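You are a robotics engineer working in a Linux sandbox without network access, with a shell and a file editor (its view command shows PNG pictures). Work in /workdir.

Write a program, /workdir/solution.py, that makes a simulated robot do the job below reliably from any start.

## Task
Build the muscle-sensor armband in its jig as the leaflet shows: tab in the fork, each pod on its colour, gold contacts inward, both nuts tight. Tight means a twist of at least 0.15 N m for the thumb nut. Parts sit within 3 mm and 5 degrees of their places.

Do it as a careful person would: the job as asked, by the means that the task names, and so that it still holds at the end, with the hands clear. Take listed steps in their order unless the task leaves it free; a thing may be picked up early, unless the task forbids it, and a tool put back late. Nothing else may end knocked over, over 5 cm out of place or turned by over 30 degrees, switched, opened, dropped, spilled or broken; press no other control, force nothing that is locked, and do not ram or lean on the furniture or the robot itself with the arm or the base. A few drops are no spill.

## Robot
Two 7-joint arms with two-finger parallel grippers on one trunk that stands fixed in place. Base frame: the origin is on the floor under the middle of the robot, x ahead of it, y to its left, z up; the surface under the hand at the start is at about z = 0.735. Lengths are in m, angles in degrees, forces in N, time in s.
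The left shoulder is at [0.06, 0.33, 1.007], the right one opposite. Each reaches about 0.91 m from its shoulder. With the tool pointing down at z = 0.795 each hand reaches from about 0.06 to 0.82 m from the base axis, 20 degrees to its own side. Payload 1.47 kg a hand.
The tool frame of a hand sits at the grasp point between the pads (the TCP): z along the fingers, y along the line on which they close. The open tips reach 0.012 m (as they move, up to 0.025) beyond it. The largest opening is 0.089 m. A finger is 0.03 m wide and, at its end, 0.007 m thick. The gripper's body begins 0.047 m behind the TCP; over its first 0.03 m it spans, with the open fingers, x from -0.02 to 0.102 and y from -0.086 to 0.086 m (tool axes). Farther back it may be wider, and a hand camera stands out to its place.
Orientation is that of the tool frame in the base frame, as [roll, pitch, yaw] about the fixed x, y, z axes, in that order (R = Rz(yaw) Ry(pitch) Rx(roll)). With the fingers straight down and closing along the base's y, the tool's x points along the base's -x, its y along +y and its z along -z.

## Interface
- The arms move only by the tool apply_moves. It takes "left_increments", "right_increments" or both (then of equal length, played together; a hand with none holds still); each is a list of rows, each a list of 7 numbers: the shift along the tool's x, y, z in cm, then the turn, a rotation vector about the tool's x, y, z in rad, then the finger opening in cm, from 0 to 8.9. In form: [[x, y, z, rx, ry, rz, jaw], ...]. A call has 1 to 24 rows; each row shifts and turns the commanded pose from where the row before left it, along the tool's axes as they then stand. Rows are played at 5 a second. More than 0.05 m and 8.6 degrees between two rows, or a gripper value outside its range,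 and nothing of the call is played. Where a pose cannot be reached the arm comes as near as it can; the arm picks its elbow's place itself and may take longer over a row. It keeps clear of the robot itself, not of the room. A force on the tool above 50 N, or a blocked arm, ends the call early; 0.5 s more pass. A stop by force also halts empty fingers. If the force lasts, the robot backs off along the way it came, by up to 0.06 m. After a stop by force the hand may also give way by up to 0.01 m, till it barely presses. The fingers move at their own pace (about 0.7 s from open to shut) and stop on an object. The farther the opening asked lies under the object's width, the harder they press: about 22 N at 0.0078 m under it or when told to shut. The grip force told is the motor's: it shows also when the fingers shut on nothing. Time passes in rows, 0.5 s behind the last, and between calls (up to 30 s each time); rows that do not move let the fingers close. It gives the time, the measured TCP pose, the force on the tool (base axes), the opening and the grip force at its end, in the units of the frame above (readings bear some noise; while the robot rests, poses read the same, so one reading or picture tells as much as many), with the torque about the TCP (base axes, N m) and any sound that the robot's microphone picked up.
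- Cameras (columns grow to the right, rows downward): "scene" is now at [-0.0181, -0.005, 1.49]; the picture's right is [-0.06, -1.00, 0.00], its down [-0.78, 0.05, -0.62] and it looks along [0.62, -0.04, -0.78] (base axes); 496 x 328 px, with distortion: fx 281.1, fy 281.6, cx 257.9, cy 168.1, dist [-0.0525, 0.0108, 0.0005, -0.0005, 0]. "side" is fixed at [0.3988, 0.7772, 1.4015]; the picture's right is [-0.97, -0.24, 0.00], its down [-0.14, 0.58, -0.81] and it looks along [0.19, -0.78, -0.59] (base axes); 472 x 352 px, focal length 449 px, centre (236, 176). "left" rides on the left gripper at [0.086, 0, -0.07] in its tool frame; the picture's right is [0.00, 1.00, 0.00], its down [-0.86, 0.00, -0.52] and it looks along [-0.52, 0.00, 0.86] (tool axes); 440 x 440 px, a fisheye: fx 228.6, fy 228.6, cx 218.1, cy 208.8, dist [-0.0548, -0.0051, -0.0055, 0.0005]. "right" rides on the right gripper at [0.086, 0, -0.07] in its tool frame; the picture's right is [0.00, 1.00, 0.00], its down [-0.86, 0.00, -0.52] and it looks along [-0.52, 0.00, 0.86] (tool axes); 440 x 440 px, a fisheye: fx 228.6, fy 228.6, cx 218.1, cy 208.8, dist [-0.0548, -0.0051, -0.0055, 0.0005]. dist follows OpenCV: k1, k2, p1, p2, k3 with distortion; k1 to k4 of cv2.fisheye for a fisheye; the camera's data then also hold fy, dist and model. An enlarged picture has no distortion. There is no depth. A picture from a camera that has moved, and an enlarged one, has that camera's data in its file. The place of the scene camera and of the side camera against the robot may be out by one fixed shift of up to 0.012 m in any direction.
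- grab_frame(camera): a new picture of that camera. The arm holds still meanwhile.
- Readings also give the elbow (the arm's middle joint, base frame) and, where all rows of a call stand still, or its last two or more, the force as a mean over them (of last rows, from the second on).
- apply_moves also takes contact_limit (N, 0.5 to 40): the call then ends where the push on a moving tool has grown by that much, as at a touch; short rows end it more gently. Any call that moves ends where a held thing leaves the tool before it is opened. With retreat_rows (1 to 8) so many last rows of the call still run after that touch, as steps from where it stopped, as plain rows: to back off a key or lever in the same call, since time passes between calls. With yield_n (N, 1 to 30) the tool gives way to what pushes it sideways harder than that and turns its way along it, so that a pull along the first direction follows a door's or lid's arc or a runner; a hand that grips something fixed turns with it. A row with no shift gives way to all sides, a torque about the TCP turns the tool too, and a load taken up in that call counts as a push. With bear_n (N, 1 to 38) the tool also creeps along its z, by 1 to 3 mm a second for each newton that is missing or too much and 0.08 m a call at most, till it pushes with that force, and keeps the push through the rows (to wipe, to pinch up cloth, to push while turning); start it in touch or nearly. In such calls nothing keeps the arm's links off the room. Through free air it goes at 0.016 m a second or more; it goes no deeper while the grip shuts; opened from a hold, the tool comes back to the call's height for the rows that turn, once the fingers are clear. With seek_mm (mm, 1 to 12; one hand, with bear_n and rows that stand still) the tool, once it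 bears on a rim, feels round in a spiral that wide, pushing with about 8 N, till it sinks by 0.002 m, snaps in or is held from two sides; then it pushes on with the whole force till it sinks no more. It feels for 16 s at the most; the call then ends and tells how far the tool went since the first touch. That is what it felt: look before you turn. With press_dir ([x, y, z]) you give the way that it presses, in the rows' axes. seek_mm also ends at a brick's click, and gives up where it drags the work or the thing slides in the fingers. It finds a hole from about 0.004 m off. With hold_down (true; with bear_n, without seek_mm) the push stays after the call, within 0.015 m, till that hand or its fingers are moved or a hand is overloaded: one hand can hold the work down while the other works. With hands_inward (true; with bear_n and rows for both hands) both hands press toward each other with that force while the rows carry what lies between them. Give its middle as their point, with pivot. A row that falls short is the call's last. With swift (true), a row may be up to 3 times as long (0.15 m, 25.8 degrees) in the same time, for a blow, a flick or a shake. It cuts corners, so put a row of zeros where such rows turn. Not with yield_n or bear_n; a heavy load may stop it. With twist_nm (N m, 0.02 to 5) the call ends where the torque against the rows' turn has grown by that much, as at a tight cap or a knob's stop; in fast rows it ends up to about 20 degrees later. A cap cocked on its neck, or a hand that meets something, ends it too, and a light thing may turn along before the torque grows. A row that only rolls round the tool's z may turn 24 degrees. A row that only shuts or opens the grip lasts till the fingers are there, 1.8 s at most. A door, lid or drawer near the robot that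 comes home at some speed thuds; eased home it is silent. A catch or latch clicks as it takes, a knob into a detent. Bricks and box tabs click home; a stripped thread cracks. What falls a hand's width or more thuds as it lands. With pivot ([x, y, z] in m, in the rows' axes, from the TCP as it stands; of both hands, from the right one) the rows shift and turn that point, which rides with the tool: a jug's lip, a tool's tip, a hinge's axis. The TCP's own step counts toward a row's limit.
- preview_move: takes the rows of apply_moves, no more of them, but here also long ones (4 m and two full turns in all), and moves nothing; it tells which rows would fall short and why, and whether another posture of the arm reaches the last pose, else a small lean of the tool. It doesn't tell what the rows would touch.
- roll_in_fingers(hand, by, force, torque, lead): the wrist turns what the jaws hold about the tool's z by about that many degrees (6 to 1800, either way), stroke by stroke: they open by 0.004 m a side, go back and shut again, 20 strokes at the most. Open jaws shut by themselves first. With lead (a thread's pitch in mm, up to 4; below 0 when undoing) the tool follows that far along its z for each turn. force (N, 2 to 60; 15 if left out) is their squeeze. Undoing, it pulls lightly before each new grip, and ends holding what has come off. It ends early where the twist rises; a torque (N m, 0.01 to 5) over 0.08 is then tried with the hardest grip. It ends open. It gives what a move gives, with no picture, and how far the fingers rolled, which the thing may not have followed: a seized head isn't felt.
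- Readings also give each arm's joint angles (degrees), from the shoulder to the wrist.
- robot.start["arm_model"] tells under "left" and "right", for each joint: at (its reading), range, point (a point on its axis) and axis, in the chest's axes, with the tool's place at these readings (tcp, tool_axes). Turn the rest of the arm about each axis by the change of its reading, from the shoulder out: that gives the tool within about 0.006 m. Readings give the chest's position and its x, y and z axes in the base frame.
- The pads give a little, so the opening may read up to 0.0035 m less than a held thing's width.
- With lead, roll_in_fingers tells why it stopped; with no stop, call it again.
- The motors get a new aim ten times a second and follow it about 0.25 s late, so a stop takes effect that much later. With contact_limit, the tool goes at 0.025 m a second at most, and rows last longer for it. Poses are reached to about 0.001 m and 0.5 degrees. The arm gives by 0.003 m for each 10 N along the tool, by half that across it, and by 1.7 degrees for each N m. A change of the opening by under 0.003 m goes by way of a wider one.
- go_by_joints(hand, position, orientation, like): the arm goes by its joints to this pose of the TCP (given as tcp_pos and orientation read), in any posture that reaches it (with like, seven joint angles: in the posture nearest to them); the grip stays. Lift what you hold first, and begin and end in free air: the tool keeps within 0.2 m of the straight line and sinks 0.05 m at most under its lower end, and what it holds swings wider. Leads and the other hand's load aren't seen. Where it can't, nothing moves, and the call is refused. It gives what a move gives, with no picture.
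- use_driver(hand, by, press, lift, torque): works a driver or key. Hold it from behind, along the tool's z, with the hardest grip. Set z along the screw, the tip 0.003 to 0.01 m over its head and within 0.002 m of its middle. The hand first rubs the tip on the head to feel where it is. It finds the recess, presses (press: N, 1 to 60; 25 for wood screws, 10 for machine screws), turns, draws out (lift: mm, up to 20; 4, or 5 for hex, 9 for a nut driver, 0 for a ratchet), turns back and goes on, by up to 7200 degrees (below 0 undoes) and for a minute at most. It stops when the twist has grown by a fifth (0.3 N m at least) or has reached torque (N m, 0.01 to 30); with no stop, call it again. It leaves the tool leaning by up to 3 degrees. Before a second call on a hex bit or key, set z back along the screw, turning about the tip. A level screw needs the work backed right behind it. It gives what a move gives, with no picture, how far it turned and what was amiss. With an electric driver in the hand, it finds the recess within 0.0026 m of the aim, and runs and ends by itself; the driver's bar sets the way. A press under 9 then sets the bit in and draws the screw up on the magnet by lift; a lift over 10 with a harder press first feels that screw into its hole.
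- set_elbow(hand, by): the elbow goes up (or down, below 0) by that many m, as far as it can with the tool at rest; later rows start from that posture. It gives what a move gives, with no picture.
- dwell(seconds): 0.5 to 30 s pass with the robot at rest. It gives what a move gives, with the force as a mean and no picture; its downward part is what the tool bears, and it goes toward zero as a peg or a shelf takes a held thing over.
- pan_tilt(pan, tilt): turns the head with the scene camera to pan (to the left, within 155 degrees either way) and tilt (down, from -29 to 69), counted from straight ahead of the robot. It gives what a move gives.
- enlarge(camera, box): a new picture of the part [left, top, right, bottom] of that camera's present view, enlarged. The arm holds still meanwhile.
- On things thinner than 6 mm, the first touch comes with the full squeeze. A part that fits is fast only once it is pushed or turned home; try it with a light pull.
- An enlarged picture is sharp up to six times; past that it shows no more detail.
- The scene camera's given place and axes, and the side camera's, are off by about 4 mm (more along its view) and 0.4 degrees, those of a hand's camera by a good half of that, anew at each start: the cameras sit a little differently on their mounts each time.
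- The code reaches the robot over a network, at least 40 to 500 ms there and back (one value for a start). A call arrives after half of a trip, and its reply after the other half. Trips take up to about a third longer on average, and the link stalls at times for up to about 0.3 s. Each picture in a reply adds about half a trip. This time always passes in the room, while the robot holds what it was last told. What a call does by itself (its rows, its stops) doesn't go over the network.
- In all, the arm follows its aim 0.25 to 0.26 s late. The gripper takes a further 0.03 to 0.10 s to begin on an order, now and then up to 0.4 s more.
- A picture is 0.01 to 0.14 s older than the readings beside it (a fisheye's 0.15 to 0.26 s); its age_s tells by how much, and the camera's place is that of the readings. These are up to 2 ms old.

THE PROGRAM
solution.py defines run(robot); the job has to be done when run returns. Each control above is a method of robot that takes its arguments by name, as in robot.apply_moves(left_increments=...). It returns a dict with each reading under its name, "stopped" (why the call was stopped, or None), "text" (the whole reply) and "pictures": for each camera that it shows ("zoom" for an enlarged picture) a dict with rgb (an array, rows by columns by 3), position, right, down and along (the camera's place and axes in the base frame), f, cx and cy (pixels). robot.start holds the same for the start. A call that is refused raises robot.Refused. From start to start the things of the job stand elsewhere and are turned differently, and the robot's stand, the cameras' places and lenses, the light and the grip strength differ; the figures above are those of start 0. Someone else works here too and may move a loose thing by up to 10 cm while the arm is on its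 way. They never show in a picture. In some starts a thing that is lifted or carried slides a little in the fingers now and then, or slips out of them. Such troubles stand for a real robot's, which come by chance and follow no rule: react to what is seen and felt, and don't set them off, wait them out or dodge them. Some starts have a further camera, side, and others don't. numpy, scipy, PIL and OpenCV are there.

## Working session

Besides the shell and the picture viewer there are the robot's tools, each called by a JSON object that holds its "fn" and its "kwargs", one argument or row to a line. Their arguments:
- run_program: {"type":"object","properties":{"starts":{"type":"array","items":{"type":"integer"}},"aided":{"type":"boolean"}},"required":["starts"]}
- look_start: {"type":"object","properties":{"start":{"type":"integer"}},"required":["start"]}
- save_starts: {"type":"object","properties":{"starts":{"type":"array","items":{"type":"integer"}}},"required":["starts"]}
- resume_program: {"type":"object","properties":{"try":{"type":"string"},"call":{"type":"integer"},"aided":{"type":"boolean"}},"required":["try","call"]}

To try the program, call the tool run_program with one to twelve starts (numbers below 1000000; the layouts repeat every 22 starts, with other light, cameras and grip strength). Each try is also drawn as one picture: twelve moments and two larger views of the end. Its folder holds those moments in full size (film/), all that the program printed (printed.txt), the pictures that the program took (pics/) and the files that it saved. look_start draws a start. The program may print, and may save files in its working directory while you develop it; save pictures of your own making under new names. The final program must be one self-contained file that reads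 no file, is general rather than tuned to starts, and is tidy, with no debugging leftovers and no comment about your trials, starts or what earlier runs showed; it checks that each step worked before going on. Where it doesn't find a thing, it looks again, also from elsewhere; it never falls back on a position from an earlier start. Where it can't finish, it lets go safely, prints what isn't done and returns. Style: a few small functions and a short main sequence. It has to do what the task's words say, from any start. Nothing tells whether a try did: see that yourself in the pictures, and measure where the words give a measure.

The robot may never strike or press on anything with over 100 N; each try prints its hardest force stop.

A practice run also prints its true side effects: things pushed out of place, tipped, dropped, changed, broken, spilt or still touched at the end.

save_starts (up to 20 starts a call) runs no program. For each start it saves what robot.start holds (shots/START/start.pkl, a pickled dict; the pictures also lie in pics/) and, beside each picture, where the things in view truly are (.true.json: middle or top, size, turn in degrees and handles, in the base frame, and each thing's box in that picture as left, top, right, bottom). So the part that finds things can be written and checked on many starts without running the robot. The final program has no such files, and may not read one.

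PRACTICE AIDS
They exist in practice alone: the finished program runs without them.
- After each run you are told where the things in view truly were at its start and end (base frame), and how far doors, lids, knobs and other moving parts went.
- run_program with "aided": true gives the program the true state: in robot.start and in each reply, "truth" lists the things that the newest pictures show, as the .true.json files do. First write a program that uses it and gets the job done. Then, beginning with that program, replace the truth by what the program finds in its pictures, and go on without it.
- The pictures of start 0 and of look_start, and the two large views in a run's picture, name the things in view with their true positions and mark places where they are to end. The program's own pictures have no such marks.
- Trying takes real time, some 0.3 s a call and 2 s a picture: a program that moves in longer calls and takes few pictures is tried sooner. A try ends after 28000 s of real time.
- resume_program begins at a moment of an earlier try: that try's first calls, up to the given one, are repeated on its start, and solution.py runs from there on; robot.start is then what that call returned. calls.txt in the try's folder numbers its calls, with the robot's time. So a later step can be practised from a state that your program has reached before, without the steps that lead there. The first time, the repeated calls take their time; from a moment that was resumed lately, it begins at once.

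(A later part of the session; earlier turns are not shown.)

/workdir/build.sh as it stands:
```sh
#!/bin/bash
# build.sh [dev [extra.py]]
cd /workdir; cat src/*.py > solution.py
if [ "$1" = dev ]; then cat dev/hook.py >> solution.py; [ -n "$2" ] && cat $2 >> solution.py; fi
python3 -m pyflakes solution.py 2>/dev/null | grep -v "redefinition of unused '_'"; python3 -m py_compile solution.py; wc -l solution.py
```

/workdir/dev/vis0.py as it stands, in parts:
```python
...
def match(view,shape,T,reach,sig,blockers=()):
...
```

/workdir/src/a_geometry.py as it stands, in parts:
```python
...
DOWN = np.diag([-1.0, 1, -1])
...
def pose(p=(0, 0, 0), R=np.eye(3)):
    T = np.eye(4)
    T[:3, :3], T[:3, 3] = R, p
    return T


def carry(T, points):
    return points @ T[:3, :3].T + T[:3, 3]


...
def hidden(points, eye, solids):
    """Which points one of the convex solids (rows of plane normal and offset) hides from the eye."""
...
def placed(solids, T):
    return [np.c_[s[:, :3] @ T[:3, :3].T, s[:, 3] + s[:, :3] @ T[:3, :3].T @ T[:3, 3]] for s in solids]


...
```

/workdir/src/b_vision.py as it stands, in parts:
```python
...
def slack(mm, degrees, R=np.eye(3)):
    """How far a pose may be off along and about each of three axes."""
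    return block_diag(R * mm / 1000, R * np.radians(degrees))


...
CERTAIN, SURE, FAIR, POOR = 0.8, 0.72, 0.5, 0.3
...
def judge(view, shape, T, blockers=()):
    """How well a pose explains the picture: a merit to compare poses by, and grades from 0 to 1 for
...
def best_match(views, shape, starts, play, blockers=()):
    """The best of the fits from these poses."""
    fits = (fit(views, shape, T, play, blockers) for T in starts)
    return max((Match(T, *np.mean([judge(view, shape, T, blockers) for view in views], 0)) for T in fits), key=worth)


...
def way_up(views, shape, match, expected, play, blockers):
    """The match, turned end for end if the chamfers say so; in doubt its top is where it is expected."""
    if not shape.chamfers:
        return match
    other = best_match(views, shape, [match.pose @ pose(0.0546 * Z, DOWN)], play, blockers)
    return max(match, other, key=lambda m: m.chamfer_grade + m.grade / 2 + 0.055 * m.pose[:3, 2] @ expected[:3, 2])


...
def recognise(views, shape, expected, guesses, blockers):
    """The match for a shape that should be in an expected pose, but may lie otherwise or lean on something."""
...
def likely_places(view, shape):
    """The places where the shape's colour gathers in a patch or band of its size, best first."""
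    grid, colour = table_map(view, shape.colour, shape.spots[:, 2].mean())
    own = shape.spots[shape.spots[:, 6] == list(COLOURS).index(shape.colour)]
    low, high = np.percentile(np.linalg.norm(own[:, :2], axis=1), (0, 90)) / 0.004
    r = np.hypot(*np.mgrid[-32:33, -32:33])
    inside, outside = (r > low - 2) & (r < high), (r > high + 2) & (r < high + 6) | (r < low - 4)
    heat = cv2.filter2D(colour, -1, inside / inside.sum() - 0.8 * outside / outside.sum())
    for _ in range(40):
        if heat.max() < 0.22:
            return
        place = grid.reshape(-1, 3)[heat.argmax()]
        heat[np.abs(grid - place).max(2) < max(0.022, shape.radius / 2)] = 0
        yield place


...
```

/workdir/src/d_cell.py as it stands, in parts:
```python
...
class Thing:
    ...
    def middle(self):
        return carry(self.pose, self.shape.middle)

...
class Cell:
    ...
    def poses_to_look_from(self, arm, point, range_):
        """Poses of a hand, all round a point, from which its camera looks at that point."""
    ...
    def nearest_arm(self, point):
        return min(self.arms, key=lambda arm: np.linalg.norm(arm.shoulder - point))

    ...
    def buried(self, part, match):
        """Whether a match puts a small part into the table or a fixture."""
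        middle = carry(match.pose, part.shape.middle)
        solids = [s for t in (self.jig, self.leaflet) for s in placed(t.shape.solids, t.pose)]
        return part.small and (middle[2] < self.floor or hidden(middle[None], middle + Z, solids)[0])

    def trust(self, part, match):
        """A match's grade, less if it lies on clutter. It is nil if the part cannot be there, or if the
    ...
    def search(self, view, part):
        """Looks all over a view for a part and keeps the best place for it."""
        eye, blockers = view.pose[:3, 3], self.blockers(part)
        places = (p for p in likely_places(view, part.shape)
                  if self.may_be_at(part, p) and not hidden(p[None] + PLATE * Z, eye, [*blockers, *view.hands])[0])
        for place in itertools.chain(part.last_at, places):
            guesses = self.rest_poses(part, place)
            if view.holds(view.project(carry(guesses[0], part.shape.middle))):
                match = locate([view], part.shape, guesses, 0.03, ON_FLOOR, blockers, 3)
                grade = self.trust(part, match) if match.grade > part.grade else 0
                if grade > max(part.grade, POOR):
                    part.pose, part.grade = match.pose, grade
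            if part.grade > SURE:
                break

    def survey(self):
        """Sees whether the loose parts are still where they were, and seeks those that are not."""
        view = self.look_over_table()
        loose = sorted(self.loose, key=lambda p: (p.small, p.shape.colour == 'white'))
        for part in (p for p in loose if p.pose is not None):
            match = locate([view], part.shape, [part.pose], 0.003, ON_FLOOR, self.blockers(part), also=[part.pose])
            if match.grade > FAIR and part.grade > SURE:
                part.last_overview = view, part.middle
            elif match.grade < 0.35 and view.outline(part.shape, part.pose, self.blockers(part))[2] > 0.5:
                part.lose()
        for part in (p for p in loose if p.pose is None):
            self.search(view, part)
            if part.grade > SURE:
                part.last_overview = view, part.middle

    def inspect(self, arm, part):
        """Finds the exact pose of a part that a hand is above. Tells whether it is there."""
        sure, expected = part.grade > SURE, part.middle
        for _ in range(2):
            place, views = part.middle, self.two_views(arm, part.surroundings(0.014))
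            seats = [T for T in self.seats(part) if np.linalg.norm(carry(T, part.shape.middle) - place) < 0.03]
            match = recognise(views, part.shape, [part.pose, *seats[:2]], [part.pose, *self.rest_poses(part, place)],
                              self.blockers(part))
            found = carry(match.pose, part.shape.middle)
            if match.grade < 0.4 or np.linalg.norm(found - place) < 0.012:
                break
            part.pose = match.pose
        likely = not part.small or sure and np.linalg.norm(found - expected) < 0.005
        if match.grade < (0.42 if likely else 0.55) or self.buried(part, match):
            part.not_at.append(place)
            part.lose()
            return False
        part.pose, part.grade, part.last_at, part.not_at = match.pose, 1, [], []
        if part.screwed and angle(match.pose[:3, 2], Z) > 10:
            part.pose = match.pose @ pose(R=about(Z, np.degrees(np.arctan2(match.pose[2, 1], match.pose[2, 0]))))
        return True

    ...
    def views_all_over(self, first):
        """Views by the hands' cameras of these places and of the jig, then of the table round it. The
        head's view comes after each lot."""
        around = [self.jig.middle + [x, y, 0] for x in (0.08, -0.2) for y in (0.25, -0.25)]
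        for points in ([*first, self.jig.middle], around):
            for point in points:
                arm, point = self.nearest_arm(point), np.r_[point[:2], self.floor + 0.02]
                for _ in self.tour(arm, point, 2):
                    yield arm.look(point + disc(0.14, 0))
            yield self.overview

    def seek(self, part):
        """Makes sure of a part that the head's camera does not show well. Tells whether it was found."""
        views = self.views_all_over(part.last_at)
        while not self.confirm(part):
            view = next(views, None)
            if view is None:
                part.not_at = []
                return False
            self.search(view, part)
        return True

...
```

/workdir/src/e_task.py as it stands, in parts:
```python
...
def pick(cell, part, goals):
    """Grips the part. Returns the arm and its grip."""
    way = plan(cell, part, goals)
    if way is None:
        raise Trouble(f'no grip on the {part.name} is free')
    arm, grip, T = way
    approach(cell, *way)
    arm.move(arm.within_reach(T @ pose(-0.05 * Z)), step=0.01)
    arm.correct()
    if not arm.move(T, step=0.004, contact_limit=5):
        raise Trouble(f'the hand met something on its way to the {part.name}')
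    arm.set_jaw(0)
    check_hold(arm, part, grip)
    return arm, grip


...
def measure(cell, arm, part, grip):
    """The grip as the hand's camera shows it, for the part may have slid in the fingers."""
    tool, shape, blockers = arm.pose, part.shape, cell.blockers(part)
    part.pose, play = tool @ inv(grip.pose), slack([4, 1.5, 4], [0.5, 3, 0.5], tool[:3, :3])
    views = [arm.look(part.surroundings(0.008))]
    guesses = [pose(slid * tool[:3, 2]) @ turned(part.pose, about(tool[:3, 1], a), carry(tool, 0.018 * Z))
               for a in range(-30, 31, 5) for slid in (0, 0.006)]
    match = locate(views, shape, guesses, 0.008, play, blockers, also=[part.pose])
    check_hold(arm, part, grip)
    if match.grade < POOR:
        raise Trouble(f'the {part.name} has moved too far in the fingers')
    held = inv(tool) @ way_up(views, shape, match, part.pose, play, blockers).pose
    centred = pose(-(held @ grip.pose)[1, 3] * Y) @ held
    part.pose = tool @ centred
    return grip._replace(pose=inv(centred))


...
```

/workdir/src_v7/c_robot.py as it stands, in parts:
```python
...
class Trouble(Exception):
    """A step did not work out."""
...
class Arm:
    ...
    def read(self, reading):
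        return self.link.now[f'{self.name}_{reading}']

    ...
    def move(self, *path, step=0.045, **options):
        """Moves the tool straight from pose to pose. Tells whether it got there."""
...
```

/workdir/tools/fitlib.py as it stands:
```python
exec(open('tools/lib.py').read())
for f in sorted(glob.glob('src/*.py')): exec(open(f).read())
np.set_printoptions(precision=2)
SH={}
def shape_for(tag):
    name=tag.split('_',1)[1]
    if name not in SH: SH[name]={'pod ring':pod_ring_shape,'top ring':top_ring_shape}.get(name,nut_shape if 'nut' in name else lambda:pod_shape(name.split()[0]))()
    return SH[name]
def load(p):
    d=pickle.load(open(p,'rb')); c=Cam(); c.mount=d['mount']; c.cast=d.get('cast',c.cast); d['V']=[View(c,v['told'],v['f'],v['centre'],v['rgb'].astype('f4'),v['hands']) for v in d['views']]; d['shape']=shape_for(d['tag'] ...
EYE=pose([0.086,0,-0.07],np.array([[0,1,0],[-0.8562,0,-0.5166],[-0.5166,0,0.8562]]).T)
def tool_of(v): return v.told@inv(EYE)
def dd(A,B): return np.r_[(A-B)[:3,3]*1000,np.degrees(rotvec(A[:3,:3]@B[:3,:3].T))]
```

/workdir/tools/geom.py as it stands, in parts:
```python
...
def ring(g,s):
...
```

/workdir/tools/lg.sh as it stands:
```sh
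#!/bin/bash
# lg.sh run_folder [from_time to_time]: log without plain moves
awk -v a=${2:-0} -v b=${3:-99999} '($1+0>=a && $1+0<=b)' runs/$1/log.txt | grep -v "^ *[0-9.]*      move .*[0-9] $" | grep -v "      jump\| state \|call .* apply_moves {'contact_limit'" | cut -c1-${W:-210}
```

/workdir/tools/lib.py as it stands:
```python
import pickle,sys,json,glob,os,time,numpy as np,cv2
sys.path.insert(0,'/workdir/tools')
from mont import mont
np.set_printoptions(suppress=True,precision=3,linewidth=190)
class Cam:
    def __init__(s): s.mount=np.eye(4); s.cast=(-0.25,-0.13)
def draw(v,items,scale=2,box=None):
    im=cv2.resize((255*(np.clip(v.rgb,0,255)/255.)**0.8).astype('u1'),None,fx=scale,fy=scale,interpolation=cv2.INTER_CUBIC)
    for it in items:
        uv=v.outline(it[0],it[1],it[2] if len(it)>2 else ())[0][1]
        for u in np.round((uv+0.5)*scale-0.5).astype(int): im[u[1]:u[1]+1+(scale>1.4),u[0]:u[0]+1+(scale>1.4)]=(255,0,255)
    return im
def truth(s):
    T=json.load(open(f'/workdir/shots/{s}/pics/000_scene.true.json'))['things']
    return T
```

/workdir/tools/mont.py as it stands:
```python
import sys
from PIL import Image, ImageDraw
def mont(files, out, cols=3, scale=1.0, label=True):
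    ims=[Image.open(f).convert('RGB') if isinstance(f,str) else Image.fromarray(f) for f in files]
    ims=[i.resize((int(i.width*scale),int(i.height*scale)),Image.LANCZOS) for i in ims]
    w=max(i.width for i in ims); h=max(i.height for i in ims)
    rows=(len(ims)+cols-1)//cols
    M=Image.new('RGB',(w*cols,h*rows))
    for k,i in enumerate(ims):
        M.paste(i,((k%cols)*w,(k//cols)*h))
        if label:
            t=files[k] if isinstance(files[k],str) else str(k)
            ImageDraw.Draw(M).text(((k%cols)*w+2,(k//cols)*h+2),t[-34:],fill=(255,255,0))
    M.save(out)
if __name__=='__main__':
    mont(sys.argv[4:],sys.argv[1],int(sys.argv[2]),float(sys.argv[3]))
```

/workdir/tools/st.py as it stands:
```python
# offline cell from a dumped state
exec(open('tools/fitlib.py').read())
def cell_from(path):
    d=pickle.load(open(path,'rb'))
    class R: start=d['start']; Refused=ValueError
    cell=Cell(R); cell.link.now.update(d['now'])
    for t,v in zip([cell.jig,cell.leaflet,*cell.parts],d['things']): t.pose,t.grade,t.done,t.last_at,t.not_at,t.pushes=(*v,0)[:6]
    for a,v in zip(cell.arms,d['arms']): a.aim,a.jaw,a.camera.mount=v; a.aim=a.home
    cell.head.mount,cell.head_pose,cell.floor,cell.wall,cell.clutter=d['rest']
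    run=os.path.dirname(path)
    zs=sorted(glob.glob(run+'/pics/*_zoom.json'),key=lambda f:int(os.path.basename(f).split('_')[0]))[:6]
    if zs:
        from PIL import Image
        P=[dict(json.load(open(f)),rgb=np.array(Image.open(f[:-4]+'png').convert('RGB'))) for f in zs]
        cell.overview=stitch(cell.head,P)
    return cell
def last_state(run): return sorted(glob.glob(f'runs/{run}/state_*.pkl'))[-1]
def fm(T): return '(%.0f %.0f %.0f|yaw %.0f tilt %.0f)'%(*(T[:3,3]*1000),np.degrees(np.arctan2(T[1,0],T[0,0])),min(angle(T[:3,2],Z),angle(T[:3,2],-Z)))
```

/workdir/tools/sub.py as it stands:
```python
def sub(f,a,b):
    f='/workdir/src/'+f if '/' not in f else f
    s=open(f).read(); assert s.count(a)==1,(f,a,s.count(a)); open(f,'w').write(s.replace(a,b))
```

```bash
cd /workdir && cat > /tmp/e.py <<'EOF'
exec(open('/workdir/tools/sub.py').read())
sub('b_vision.py','''    for _ in range(40):
        if heat.max() < 0.22:''','''    for _ in range(100):
        if heat.max() < 0.22:''')
sub('d_cell.py','''        middle = carry(match.pose, part.shape.middle)
        solids = [s for t in (self.jig, self.leaflet) for s in placed(t.shape.solids, t.pose)]
        return part.small and (middle[2] < self.floor or hidden(middle[None], middle + Z, solids)[0])
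''','''        middle = carry(match.pose, part.shape.middle)
        core = middle + 0.45 * (carry(match.pose, part.shape.cloud) - middle)
        solids = [s for t in (self.jig, self.leaflet) for s in placed(t.shape.solids, t.pose)]
        return part.small and (middle[2] < self.floor or hidden(core, middle + Z, solids).any())
''')
sub('d_cell.py','''            if part.grade > SURE:
                break
''','''            if part.grade > CERTAIN:
                break
''')
sub('d_cell.py','''            if match.grade > FAIR and part.grade > SURE:''','''            if match.grade > FAIR and part.grade > CERTAIN:''')
sub('d_cell.py','''            self.search(view, part)
            if part.grade > SURE:
                part.last_overview''','''            self.search(view, part)
            if part.grade > CERTAIN:
                part.last_overview''')
sub('d_cell.py','''        if match.grade < (0.42 if likely else 0.55) or self.buried(part, match):''','''        if min(match.grade, match.chamfer_grade + 0.25) < (0.42 if likely else 0.55) or self.buried(part, match):''')
sub('d_cell.py','''        head's view comes after each lot."""''','''        head's view comes after each lot, once for each of its likeliest matches."""''')
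sub('d_cell.py','''            yield self.overview
''','''            yield from [self.overview] * 3
''')
sub('d_cell.py','''                part.not_at = []
                return False''','''                part.not_at, part.last_overview = [], None
                return False''')
EOF
python3 /tmp/e.py; ./build.sh
cat > tools/t58.py <<'EOF'
# first survey offline, against the poses later confirmed
exec(open('tools/st.py').read())
import re
for r in sorted(glob.glob('runs/027*'))[int(sys.argv[1])::2]:
    cell=cell_from(sorted(glob.glob(r+'/state_*.pkl'))[0]); view=cell.overview; cell.look_over_table=lambda:view
    t=time.process_time(); cell.survey()
    print(r[5:],'%.0fs'%(time.process_time()-t),' '.join('%s %.2f %s'%(p.name[:3],p.grade,fm(p.pose) if p.pose is not None else None) for p in cell.parts if p.shape.colour=='white' or p.grade<0.6),flush=True)
    p=cell.pods[5]
    if p.pose is not None: print('    looks',len(list(cell.poses_to_look_from(cell.nearest_arm(p.middle),p.middle,0.26))))
EOF
(OMP_NUM_THREADS=1 python3 tools/t58.py 0 >/tmp/o0 & OMP_NUM_THREADS=1 python3 tools/t58.py 1 >/tmp/o1; wait); cat /tmp/o0 /tmp/o1
```

```text
1468 solution.py
027_start17 75s whi 0.64 (785 11 735|yaw 177 tilt 0) fir 0.83 (525 36 735|yaw -45 tilt 0) sec 0.88 (785 -189 735|yaw -136 tilt 0)
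    looks 21
027_start19 35s whi 0.73 (647 2 735|yaw 64 tilt 0) fir 0.85 (516 -278 735|yaw 75 tilt 0) sec 0.86 (757 -263 735|yaw -1 tilt 0)
    looks 33
027_start21 65s gre 0.57 (768 25 735|yaw -98 tilt 0) whi 0.75 (424 32 735|yaw -107 tilt 0) fir 0.84 (603 -129 735|yaw -179 tilt 0) sec 0.87 (709 -212 735|yaw 120 tilt 0)
    looks 39
027_start32 59s whi 0.53 (830 422 735|yaw -113 tilt 0) fir 0.89 (662 -46 735|yaw 104 tilt 0) sec 0.87 (784 -150 735|yaw 150 tilt 0)
    looks 22
027_start35 45s whi 0.75 (679 163 743|yaw 102 tilt 0) fir 0.88 (830 -177 735|yaw -120 tilt 0) sec 0.84 (509 -80 735|yaw -165 tilt 0)
    looks 42
027_start18 14s whi 0.82 (671 101 735|yaw 98 tilt 0) fir 0.86 (705 -512 735|yaw 179 tilt 0) sec 0.84 (768 -47 735|yaw 150 tilt 0)
    looks 36
027_start20 50s whi 0.81 (635 308 735|yaw 145 tilt 0) fir 0.86 (666 -146 735|yaw 44 tilt 0) sec 0.86 (666 16 735|yaw -16 tilt 0)
    looks 38
027_start29 63s whi 0.54 (567 -23 756|yaw 134 tilt 90) fir 0.88 (617 -299 735|yaw -15 tilt 0) sec 0.88 (666 -152 735|yaw 44 tilt 0)
    looks 32
027_start33 38s whi 0.82 (867 504 744|yaw 64 tilt 90) fir 0.87 (564 200 735|yaw 149 tilt 0) sec 0.86 (786 -159 735|yaw 44 tilt 0)
    looks 10
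027_start38 56s whi 0.71 (731 491 735|yaw -17 tilt 0) fir 0.84 (726 -178 735|yaw -164 tilt 0) sec 0.86 (631 -198 735|yaw -90 tilt 0)
    looks 34
```

```bash
cd /workdir; diff <(cat src_v7/*.py) <(cat src/*.py) | grep -c '^[<>]'; for s in 29; do grep -n -B12 -A3 "TROUBLE the right arm was stopped" runs/027_start$s/log.txt | cut -c1-330; done
```

```text
80
285- 619.9      jump 350 right (668.1 -320.5 855.0|yaw -81.5 tilt 0.0) d[0.7 0.2 0.1] r[ 0.1  0.1 -0.3] elbow [0.2637, -0.3269, 1.223] True
286- 620.9      move 351 right 1 {'step': 0.02} (708.0 -315.6 856.4|yaw -81.8 tilt 0.2) d[ 0.3 -1.1  1.4] r[ 0.1  0.2 -0.3] F [0.5, 0.3, -0.7] gap 27.3 0.0 ey -0.33 q3 -0 q7 83 
287- 624.1      move 354 right 1 {'step': 0.02} (628.5 -327.2 856.1|yaw -81.8 tilt 0.1) d[-0.1 -0.8  1.1] r[ 0.1  0.1 -0.3] F [0.3, 0.0, 0.2] gap 27.3 0.1 ey -0.32 q3 -1 q7 82 
288- 625.7   inspect orange pod True o046 g0.71 m82 g0.71 m82 g0.71 m82 g0.71 m82 (666.1 -324.8 734.7|yaw 99.0 tilt 0.1) d[-1.8 -0.3 -0.3] r[ 0.1 -0.   0.5]  real 20
289- 625.7   plan orange pod ('right', '(4.0 -0.8 50.0|yaw 180.0 tilt 0.0)', 0.0168, '(666.2 -320.8 784.7|yaw -81.0 tilt 0.1)') real 2.4
290- 636.8      jump 357 right (666.2 -321.0 854.7|yaw -81.0 tilt 0.1) d[0.2 0.4 0.3] r[-0.   0.2  0.1] elbow [0.2591, -0.3277, 1.2273] True
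291- 637.8      move 358 right 1 {'step': 0.01} (666.3 -320.8 834.4|yaw -81.0 tilt 0.1) d[ 0.1  0.1 -0.3] r[-0.   0.1  0. ] F [0.2, 0.5, 0.2] gap 27.3 0.0 ey -0.33 q3 -1 q7 82 
292- 641.0      move 359 right 1 {'step': 0.004, 'contact_limit': 5} (665.8 -320.2 785.7|yaw -81.0 tilt 0.1) d[-0.4  0.6  1. ] r[-0.   0.1  0. ] F [0.1, -0.3, -0.1] gap 27.3 0.0 ey -0.32 q3 -1 q7 81 
293- 642.1      move 360 right 1 {} (665.8 -320.2 785.6|yaw -81.0 tilt 0.1) d[-0.4  0.6  0.9] r[-0.   0.1  0. ] F [0.3, 0.3, -0.1] gap 17.0 28.5 ey -0.32 q3 -1 q7 81 
294- 644.1      move 361 right 2 {'step': 0.015} (665.4 -321.8 871.3|yaw -81.0 tilt 0.1) d[-0.8 -1.  -0.8] r[-0.   0.1  0. ] F [-0.2, 0.1, -0.6] gap 17.0 27.8 ey -0.33 q3 -1 q7 81 
295- 646.9    call 362 go_by_joints {'hand': 'right', 'position': [0.6991403404089609, -0.019935157291527297, 0.8720696788492412], 'orientation': [-179.7973833954927, 0.05105083333535213, 72.21273800821558], 'like': [25.82197868877467, 62.912177202197114, 0.0, 35.70020991240796, 0.10038636398338355, 81.57665563055163, -46.369300
296- 646.9      jump 362 right (699.1 -19.9 872.1|yaw 72.2 tilt 0.2) d[ 13.6 -56.7   3.3] r[ -0.1   0.2 -29.6] elbow [0.3168, -0.2317, 1.1236] False
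297: 646.9 TROUBLE the right arm was stopped on its way
298- 646.9 CLEAR the right arm was stopped on its way
299- 647.9      move 363 right 1 {} (713.5 -79.1 875.1|yaw 42.2 tilt 0.1) d[ 0.8 -2.5 -0.3] r[-0.2 -0.3 -0.4] F [0.2, 1.0, 0.1] gap 3.6 0.0 ey -0.23 q3 1 q7 -21 
300- 649.7      move 364 right 2 {'step': 0.015} (705.9 -82.7 946.0|yaw 42.2 tilt 0.1) d[ 0.2 -3.1  0.6] r[-0.2 -0.3 -0.4] F [-0.1, -0.3, -1.3] gap 3.6 0.1 ey -0.23 q3 1 q7 -21 
--
311- 664.7   inspect orange pod True o048 g0.64 m76 g0.64 m76 g0.63 m75 g0.64 m76 (672.1 -200.6 749.3|yaw -78.1 tilt 89.5) d[-1.7 -1.   1.2] r[0.6 0.1 0. ]  real 15
312- 664.7   plan orange pod ('right', '(25.2 -0.8 42.4|yaw 180.0 tilt 60.0)', 0.0168, '(700.5 -231.4 774.5|yaw -45.1 tilt 28.9)') real 1.4
313- 676.4      jump 379 right (698.3 -260.5 852.1|yaw -45.1 tilt 28.9) d[-0.2  0.1  0.4] r[-0.1 -0.   0.1] elbow [0.3465, -0.3419, 1.0766] True
314- 677.8      move 380 right 1 {'step': 0.01} (702.1 -251.6 819.1|yaw -45.1 tilt 29.0) d[-0.   0.4  0.8] r[-0.   0.1  0.1] F [-0.6, 0.8, -0.8] gap 27.8 0.0 ey -0.34 q3 2 q7 44 
315- 681.0      move 381 right 1 {'step': 0.004, 'contact_limit': 5} (699.8 -231.3 774.3|yaw -45.1 tilt 29.0) d[-0.7  0.1 -0.2] r[-0.   0.1  0.1] F [0.0, 0.1, 0.6] gap 27.8 0.1 ey -0.33 q3 2 q7 43 
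316- 682.0      move 382 right 1 {} (701.0 -231.3 774.7|yaw -45.1 tilt 28.9) d[0.5 0.1 0.2] r[-0.  -0.1  0. ] F [-1.1, -0.1, 0.1] gap 17.0 27.7 ey -0.33 q3 2 q7 43 
317- 683.9      move 383 right 2 {'step': 0.015} (694.1 -233.7 876.8|yaw -45.1 tilt 29.0) d[-0.6 -1.4 -0.5] r[-0.   0.1  0.1] F [-0.6, -1.0, 0.3] gap 17.0 28.0 ey -0.33 q3 2 q7 46 
318- 685.6      jump 384 right (628.7 -153.5 880.4|yaw -51.2 tilt 18.7) d[0.8 0.  0.5] r[ 0.1  0.1 -0.1] elbow [0.2978, -0.2506, 1.1659] True
319- 686.9      jump 385 right (562.8 -74.7 883.5|yaw -40.3 tilt 34.1) d[-0.1 -0.8 -0.3] r[-0.  -0.   0.1] elbow [0.2191, -0.2008, 1.2224] True
320- 688.8      jump 386 right (430.8 82.8 889.7|yaw -0.0 tilt 60.0) d[-0.9 -0.2 -0.1] r[ 0.1 -0.1  0.1] elbow [0.1199, -0.2198, 1.2766] True
321- 689.7    call 387 apply_moves {} stopped: stopped in row 1 (right hand): the held thing left the tool; the commanded pose is now the measured one | right joints allow a turn about the tool's z of: [40.0, -310.0] / stopped in row 1 (right hand): the held thing left the tool; the commanded pose is now the measured one
322- 689.7      move 387 right 1 {} (440.5 83.3 881.7|yaw 0.0 tilt 59.8) d[-20.3   0.5  12. ] r[-0.1  0.2 -0.2] F [0.7, -0.4, -0.4] gap 0.0 22.7 ey -0.21 q3 1 q7 134 STOP
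323: 689.7 TROUBLE the right arm was stopped on its way
324- 689.7 CLEAR the right arm was stopped on its way
325- 690.7      move 388 right 1 {} (439.9 83.7 882.7|yaw -0.1 tilt 60.0) d[-0.6  0.4  1. ] r[ 0.3 -0.2  0.3] F [0.1, -0.6, 0.3] gap 4.0 0.0 ey -0.21 q3 1 q7 134 
326- 692.4      move 389 right 2 {'step': 0.015} (379.2 83.9 917.1|yaw -0.1 tilt 60.0) d[-0.8  0.4  0.2] r[ 0.3 -0.2  0.4] F [0.4, 0.5, 0.0] gap 4.0 0.0 ey -0.24 q3 6 q7 131 
```

```bash
cd /workdir && grep -o "call 362.*" runs/027_start29/log.txt | grep -o "stopped:.*" | cut -c1-120; for s in 17 19 33; do echo == $s; grep -B6 "TROUBLE the hand met" runs/027_start$s/log.txt | grep -v "   call" | cut -c1-235; done; grep -B7 "TROUBLE the yellow pod has moved" runs/027_start38/log.txt | cut -c1-235
```

```text
stopped: stopped (right hand): the held thing left the tool; the commanded pose is now the measured one | stopped (right
== 17
 784.1   inspect top ring True o056 g0.82 m442 (514.0 -277.2 734.8|yaw 55.0 tilt 0.1) d[-1.3 -0.7 -0. ] r[ 0.1  0.  -0.2]  real 8
 784.1   plan top ring ('right', '(-42.9 -31.2 27.5|yaw -54.0 tilt 0.0)', 0.0185, '(515.0 -330.2 762.2|yaw 1.0 tilt 0.1)') real 0.2
 787.7      jump 430 right (515.0 -330.4 846.9|yaw 1.0 tilt 0.1) d[-0.5 -0.4 -0.3] r[ 0.2  0.  -0.1] elbow [0.1474, -0.3275, 1.2915] True
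 790.0      move 431 right 1 {'step': 0.01} (515.4 -329.9 812.2|yaw 0.9 tilt 0.3) d[ 0.4  0.4 -0. ] r[ 0.2  0.  -0.1] F [0.3, 0.6, 0.1] gap 29.7 0.0 ey -0.33 q3 0 q7 -1 
 793.3      move 432 right 1 {'step': 0.004, 'contact_limit': 5} (515.5 -329.6 770.0|yaw 0.9 tilt 0.2) d[0.5 0.6 7.8] r[ 0.1  0.1 -0.1] F [-0.6, -0.1, 0.1] gap 29.7 0.2 ey -0.33 q3 0 q7 -1 STOP
 793.3 TROUBLE the hand met something on its way to the top ring
== 19
 897.8   inspect top ring True o064 g0.86 m483 (631.9 -139.6 734.5|yaw -1.3 tilt 0.4) d[-1.4 -0.6 -0.5] r[-0.3  0.2 -0. ]  real 11
 897.8   plan top ring ('right', '(42.9 -31.2 27.5|yaw 54.0 tilt 0.0)', 0.0185, '(674.1 -171.6 762.0|yaw 52.7 tilt 0.4)') real 0.5
 901.2      jump 492 right (674.4 -171.3 847.1|yaw 52.7 tilt 0.4) d[-0.  -1.6 -0. ] r[-0.1  0.1 -0.3] elbow [0.2789, -0.2764, 1.2022] True
 902.8      move 493 right 1 {'step': 0.01} (674.3 -171.3 811.5|yaw 52.5 tilt 0.6) d[-0.   0.1 -0.5] r[-0.2  0.1 -0.2] F [0.1, 0.5, -0.4] gap 29.7 0.1 ey -0.27 q3 1 q7 -37 
 906.4      move 494 right 1 {'step': 0.004, 'contact_limit': 5} (674.5 -172.1 769.8|yaw 52.5 tilt 0.6) d[ 0.4 -0.5  7.8] r[-0.1  0.2 -0.2] F [-0.2, 0.4, 1.0] gap 29.7 0.1 ey -0.27 q3 1 q7 -37 STOP
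 906.4 TROUBLE the hand met something on its way to the top ring
== 33
 594.5   inspect red pod True o039 g0.86 m88 (820.8 447.9 748.0|yaw -104.7 tilt 90.0) d[ 0.3  0.1 -0.7] r[-0.1 -0.2  0. ]  real 11
 594.5   plan red pod ('left', '(-18.2 -0.8 17.4|yaw 0.0 tilt 60.0)', 0.0168, '(838.0 444.7 766.2|yaw 172.0 tilt 30.0)') real 1.0
 598.9      jump 288 left (803.4 449.9 851.4|yaw 172.0 tilt 30.0) d[-0.4  0.1  0.2] r[-0.2  0.3 -0. ] elbow [0.3071, 0.3706, 1.1719] True
 600.8      move 289 left 1 {'step': 0.01} (813.1 448.7 810.5|yaw 172.0 tilt 30.2) d[-0.2  0.3  1. ] r[-0.1 -0.2 -0. ] F [0.6, 0.2, -0.4] gap 27.6 0.0 ey 0.37 q3 -1 q7 143 
 604.4      move 290 left 1 {'step': 0.004, 'contact_limit': 5} (834.1 445.9 774.1|yaw 172.0 tilt 30.1) d[-3.9  1.2  7.9] r[-0.1 -0.1 -0. ] F [0.0, -0.4, -0.1] gap 27.6 0.0 ey 0.37 q3 -1 q7 144 STOP
 604.4 TROUBLE the hand met something on its way to the red pod
--
 630.5   inspect red pod True o041 g0.85 m88 (820.4 447.7 748.4|yaw -131.4 tilt 89.9) d[-0.5 -0.2  0.4] r[ 0.1  0.1 -0. ]  real 12
 630.5   plan red pod ('left', '(-18.2 -0.8 17.4|yaw 0.0 tilt 60.0)', 0.0168, '(837.6 444.5 766.5|yaw 172.0 tilt 29.9)') real 1.4
 635.1      jump 306 left (803.1 449.7 851.4|yaw 172.0 tilt 29.9) d[ 0.  -0.1  0.3] r[-0.1 -0.  -0. ] elbow [0.3071, 0.3718, 1.1713] True
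 637.1      move 307 left 1 {'step': 0.01} (812.1 448.0 808.8|yaw 172.0 tilt 29.9) d[-0.8 -0.2 -1.1] r[-0.1 -0.   0. ] F [-0.5, 0.6, -0.4] gap 27.6 0.1 ey 0.37 q3 -2 q7 142 
 640.8      move 308 left 1 {'step': 0.004, 'contact_limit': 5} (835.1 444.9 771.0|yaw 172.0 tilt 29.8) d[-2.5  0.4  4.5] r[-0.1  0.1 -0. ] F [1.8, 0.6, 0.8] gap 27.6 0.2 ey 0.37 q3 -2 q7 144 STOP
 640.8 TROUBLE the hand met something on its way to the red pod
 407.6      move 208 left 1 {'step': 0.01} (791.9 3.5 837.0|yaw 15.5 tilt 34.0) d[-0.5 -0.   0.2] r[-0.2 -0.1  0.2] F [-0.5, 0.2, 0.0] gap 27.7 0.1 ey 0.20 q3 -1 q7 62 
 411.0      move 209 left 1 {'step': 0.004, 'contact_limit': 5} (820.7 8.3 795.1|yaw 15.5 tilt 34.2) d[ 0.7  0.1 -0.2] r[-0.3 -0.2  0.1] F [0.4, 0.7, -0.2] gap 27.7 0.0 ey 0.20 q3 0 q7 57 
 412.2      move 210 left 1 {} (820.3 8.1 794.5|yaw 15.1 tilt 34.1) d[ 0.3 -0.1 -0.8] r[ 0.2 -0.1  0.1] F [0.5, -0.2, 0.1] gap 17.0 25.1 ey 0.20 q3 -0 q7 57 
 414.6      move 211 left 2 {'step': 0.015} (818.7 8.7 887.5|yaw 15.2 tilt 34.1) d[ 0.6 -0.3 -0.9] r[ 0.2 -0.1  0.2] F [0.4, 0.6, -0.8] gap 17.0 25.3 ey 0.20 q3 1 q7 53 
 416.8      jump 212 left (785.3 41.2 888.4|yaw -30.0 tilt 19.2) d[ 0.3  0.2 -0.3] r[-0.1 -0.1  0.1] elbow [0.3195, 0.2323, 1.1151] True
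 419.0      jump 213 left (752.6 73.4 888.5|yaw -71.9 tilt 29.9) d[ 0.1 -0.2  0.3] r[-0.2 -0.3 -0.1] elbow [0.305, 0.2703, 1.1635] True
 420.8   measure yellow pod o030 g0.29 m50 (754.9 70.0 826.7|yaw -71.4 tilt 3.6) in tool d[-2.8 -0.  -1. ] r[ 0.5 -3.8 -0.2] 
 420.8 TROUBLE the yellow pod has moved too far in the fingers
```

```bash
cd /workdir && W=170 tools/lg.sh 027_start17 793 830 | head -6 | cut -c1-170; W=170 tools/lg.sh 027_start19 906 940 | head -6 | cut -c1-170; python3 tools/mont.py v/a.jpg 1 0.9 runs/027_start33/o040_survey.jpg runs/027_start33/o012_inspect_redpod.jpg runs/027_start38/o030*.jpg; sed -n '/ 667.1   plan/,/ 689.9/p' runs/027_start33/log.txt | cut -c1-220 | head -6
```

```text
 793.3      move 432 right 1 {'step': 0.004, 'contact_limit': 5} (515.5 -329.6 770.0|yaw 0.9 tilt 0.2) d[0.5 0.6 7.8] r[ 0.1  0.1 -0.1] F [-0.6, -0.1, 0.1] gap 29.7 0.2 e
 793.3 TROUBLE the hand met something on its way to the top ring
 793.3 CLEAR the hand met something on its way to the top ring
 797.0 survey o057 real 7 total 1138 cpu 170 rss 350
 797.0   found top ring 0.95 (470.4 -360.1 734.8|yaw 54.6 tilt 0.0)
 797.0   pods pod 0.69/0.45 gre 0.67/0.84 yel 0.66/0.88 ora 0.66/0.93 red 0.56/0.84 bla 0.89/0.82 whi 0.76/0.89 pur 0.76/0.89 blu 0.79/0.80
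 906.4      move 494 right 1 {'step': 0.004, 'contact_limit': 5} (674.5 -172.1 769.8|yaw 52.5 tilt 0.6) d[ 0.4 -0.5  7.8] r[-0.1  0.2 -0.2] F [-0.2, 0.4, 1.0] gap 29.7 0.
 906.4 TROUBLE the hand met something on its way to the top ring
 906.4 CLEAR the hand met something on its way to the top ring
 910.5 survey o065 real 7 total 1249 cpu 160 rss 349
 910.5   found top ring 0.96 (618.5 -194.0 735.0|yaw 176.0 tilt 0.0)
 910.5   pods pod 0.57/0.41 gre 0.68/0.82 yel 0.67/0.87 ora 0.65/0.87 red 0.55/0.86 bla 0.88/0.80 whi 0.75/0.89 pur 0.77/0.89 blu 0.79/0.75
 667.1   plan red pod ('left', '(-18.2 -0.8 17.4|yaw 0.0 tilt 60.0)', 0.0168, '(838.1 444.5 766.4|yaw 171.9 tilt 29.9)') real 1.9
 671.7      jump 324 left (803.5 449.7 851.4|yaw 171.9 tilt 29.9) d[-0.4 -0.3  0. ] r[0.1 0.2 0. ] elbow [0.305, 0.3714, 1.1693] True
 673.6      move 325 left 1 {'step': 0.01} (813.0 448.6 809.6|yaw 171.9 tilt 29.7) d[-0.4  0.4 -0.1] r[0.1 0.2 0. ] F [0.4, -0.1, 0.0] gap 27.6 0.0 ey 0.37 q3 -1 q7 144 
 677.2      move 326 left 1 {'step': 0.004, 'contact_limit': 5} (838.7 444.4 767.1|yaw 171.8 tilt 29.9) d[ 0.6 -0.1  0.7] r[ 0.   0.  -0.1] F [-1.3, 0.1, 2.6] gap 27.6 0.2 ey 0.37 q3 -2 q7 145 
 678.7      move 327 left 1 {} (838.5 444.2 765.7|yaw 171.9 tilt 30.0) d[ 0.4 -0.3 -0.7] r[ 0.  -0.1 -0. ] F [0.5, 0.3, 0.5] gap 16.2 28.3 ey 0.37 q3 -2 q7 145 
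 681.2      move 328 left 2 {'step': 0.015} (838.1 444.7 868.5|yaw 171.8 tilt 29.9) d[ 0.   0.2 -1.6] r[ 0.   0.  -0.1] F [-0.2, -0.9, -0.8] gap 16.2 28.1 ey 0.37 q3 -5 q7 148 
```

View /workdir/v/a.jpg

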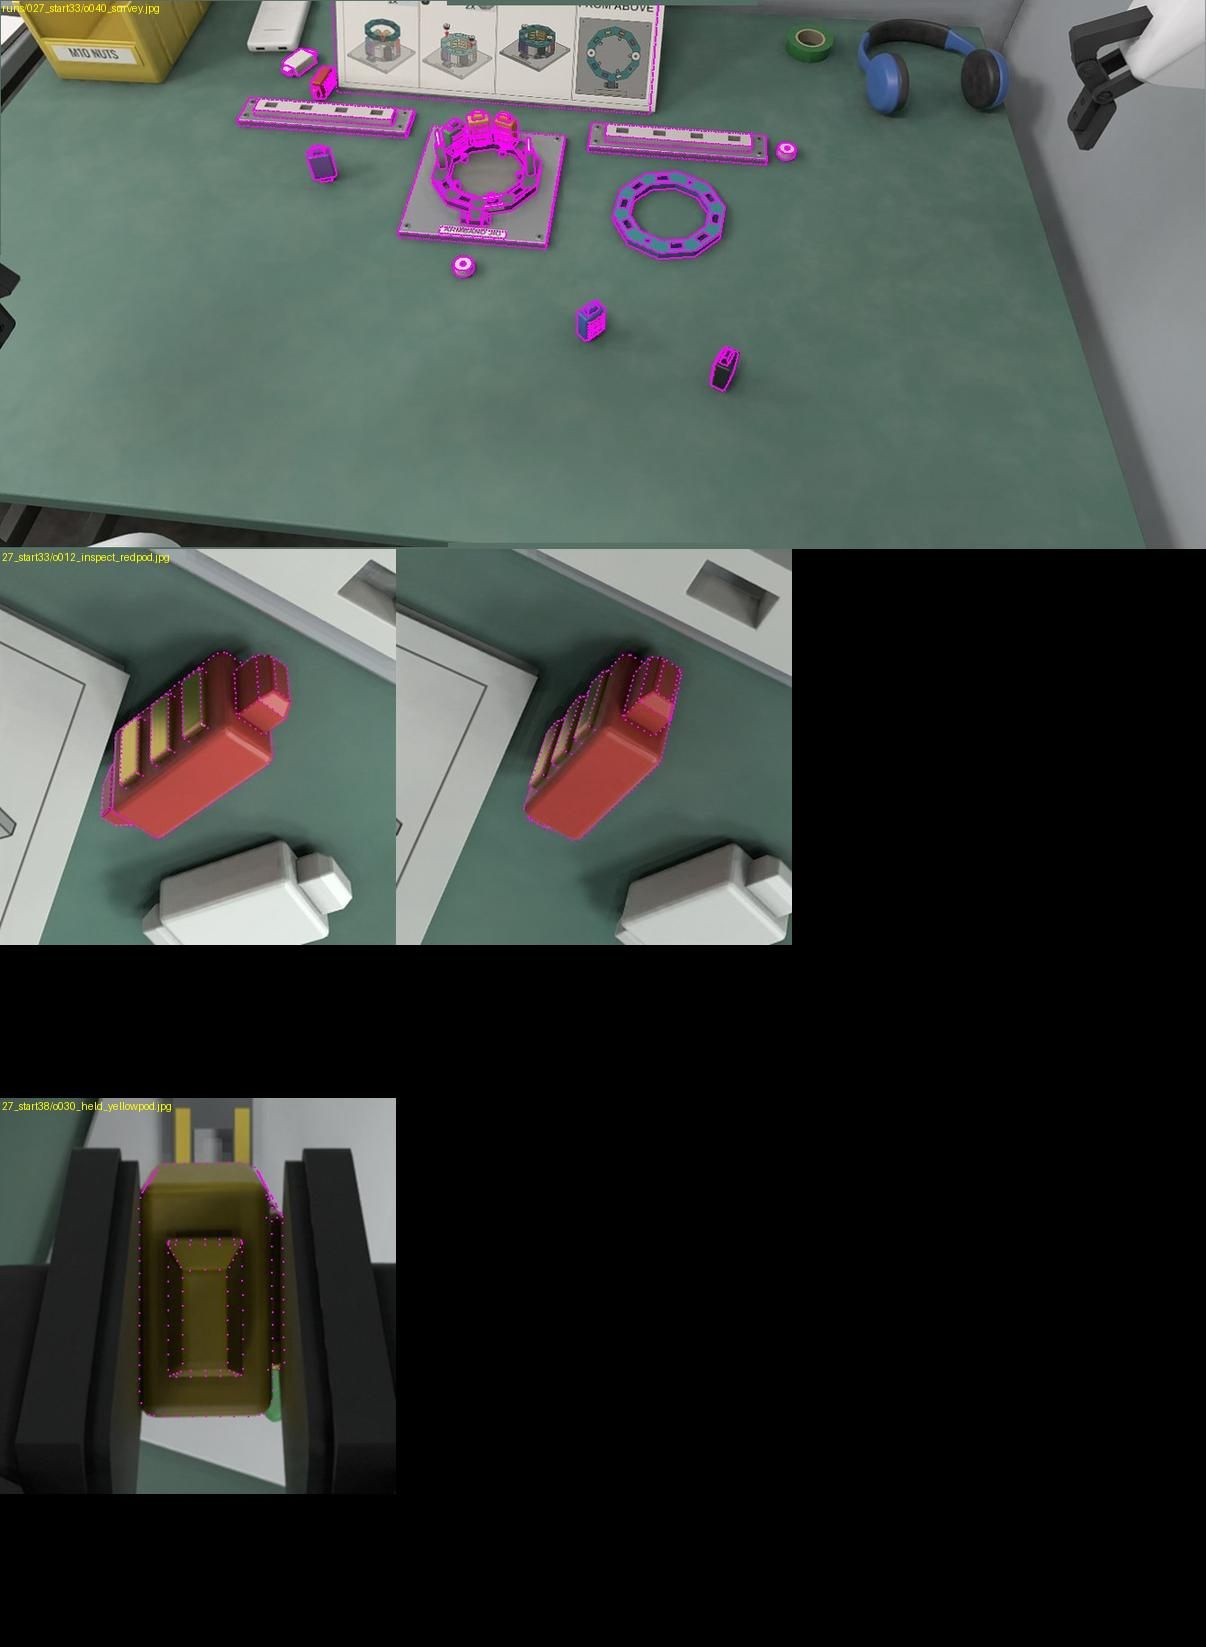

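```bash
cd /workdir && cat > /tmp/t.py <<'EOF'
exec(open('tools/fitlib.py').read())
import re
for r in sorted(glob.glob('runs/02[57]*')):
    for l in open(r+'/log.txt'):
        m=re.search(r'measure .* (o\d+) g(0\.[0-3]\d|0\.4[0-2])',l)
        if m:
            d=load(f'{r}/{m[1]}.pkl'); print(r[5:],m[1],d['tag'],np.round(judge(d['V'][0],d['shape'],d['T'],d['blockers']),2),l.split('in tool')[1].strip())
EOF
OMP_NUM_THREADS=1 python3 /tmp/t.py
```

```text
025_start11 o019 held_blue pod [4.16 0.   0.95] d[-7.4  5.6 -0.1] r[-0.5 -0.7  0. ]
025_start13 o034 held_white pod [94.73  0.4   0.95] d[-0.8 -0.5  0.6] r[ 0.3 -0.3 -0. ]
025_start13 o106 held_black pod [0.83 0.   0.66] d[-15.9   3.5   5.2] r[-0.1 -9.7 -0. ]
025_start13 o179 held_first nut [0.79 0.31 0.51] d[10.1 -0.8  1.6] r[-0.   2.8  0. ]
025_start16 o066 held_first nut [0 0 0] d[ 0.6 -0.3  1.5] r[-0.   0.1  0.1]
027_start35 o023 held_white pod [96.52  0.39  0.71] d[-0.   0.2  2.3] r[0.1 2.6 0.1]
027_start38 o030 held_yellow pod [49.6   0.29  0.7 ] d[-2.8 -0.  -1. ] r[ 0.5 -3.8 -0.2]
```

```bash
cd /workdir && cat > /tmp/e.py <<'EOF'
exec(open('/workdir/tools/sub.py').read())
sub('e_task.py','''    if match.grade < POOR:
        raise Trouble(f'the {part.name} has moved''','''    if match.grade < POOR and match.merit < 30:
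        raise Trouble(f'the {part.name} has moved''')
sub('e_task.py','''    """Grips the part. Returns the arm and its grip."""''','''    """Grips the part. Returns the arm and its grip. A grip that runs into something costs more from then on."""''')
sub('e_task.py','''    if not arm.move(T, step=0.004, contact_limit=5):
''','''    if not arm.move(T, step=0.004, contact_limit=5):
        part.grips = [g._replace(cost=g.cost + 10) if g is grip else g for g in part.grips]
''')
EOF
python3 /tmp/e.py; ./build.sh; cat > /tmp/t.py <<'EOF'
# smoke test of measure + recognise for all kinds of parts
exec(open('tools/fitlib.py').read())
for p,exp in (('027_start33/o044',1),('027_start33/o068',0),('027_start33/o045',0),('027_start33/o061',0),('027_start33/o067',1),('025_start13/o136',0)):
    d=load(f'runs/{p}.pkl'); V,s,B=d['V'],d['shape'],d['blockers']; T=d['T']@pose(0.0546*Z,DOWN) if exp else d['T']
    play=slack([4, 1.5, 4], [0.5, 3, 0.5], tool_of(V[0])[:3,:3]); m=best_match(V,s,[T],play,B); r=way_up(V,s,m,T,play,B); print(p,'flipped' if r is not m else 'kept',np.round(m[2:],2),np.round(r[2:],2))
for f in glob.glob('runs/027_start17/o*inspect_*ring.jpg')+glob.glob('runs/027_start17/o*inspect_*nut.jpg'):
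    d=load(f.split('_inspect')[0]+'.pkl'); t=time.time(); m=recognise(d['V'],d['shape'],d['also'],d['guesses'],d['blockers']); print(d['tag'],np.round(m[1:],2),dd(m.pose,d['T']).round(1),'%.1fs'%(time.time()-t))
EOF
OMP_NUM_THREADS=1 python3 /tmp/t.py; ./build.sh dev
```

```text
1469 solution.py
027_start33/o044 kept [0.77 0.9 ] [0.77 0.9 ]
027_start33/o068 flipped [0.78 0.22] [0.81 0.66]
027_start33/o045 flipped [0.77 0.63] [0.73 0.89]
027_start33/o061 flipped [0.7 0.3] [0.7  0.49]
027_start33/o067 kept [0.68 0.4 ] [0.68 0.4 ]
025_start13/o136 kept [0.73 0.44] [0.73 0.44]
inspect_pod ring [824.75   0.81   0.82] [0. 0. 0. 0. 0. 0.] 3.9s
inspect_top ring [441.76   0.82   0.86] [0. 0. 0. 0. 0. 0.] 1.7s
inspect_pod ring [650.08   0.65   0.78] [0. 0. 0. 0. 0. 0.] 4.0s
inspect_top ring [447.05   0.83   0.86] [0. 0. 0. 0. 0. 0.] 1.7s
inspect_top ring [509.84   0.89   0.9 ] [0. 0. 0. 0. 0. 0.] 2.4s
inspect_first nut [71.7   0.84  0.83] [0. 0. 0. 0. 0. 0.] 1.6s
inspect_second nut [68.47  0.8   0.78] [ 0.  0.  0.  0. -0.  0.] 1.1s
inspect_second nut [78.25  0.88  0.86] [ 0.  0.  0.  0. -0. -0.] 1.6s
inspect_first nut [60.04  0.74  0.8 ] [0. 0. 0. 0. 0. 0.] 1.1s
inspect_second nut [79.57  0.85  0.82] [0. 0. 0. 0. 0. 0.] 1.1s
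inspect_second nut [64.05  0.77  0.81] [ 0.  0. -0.  0. -0. -0.] 1.1s
1633 solution.py
```

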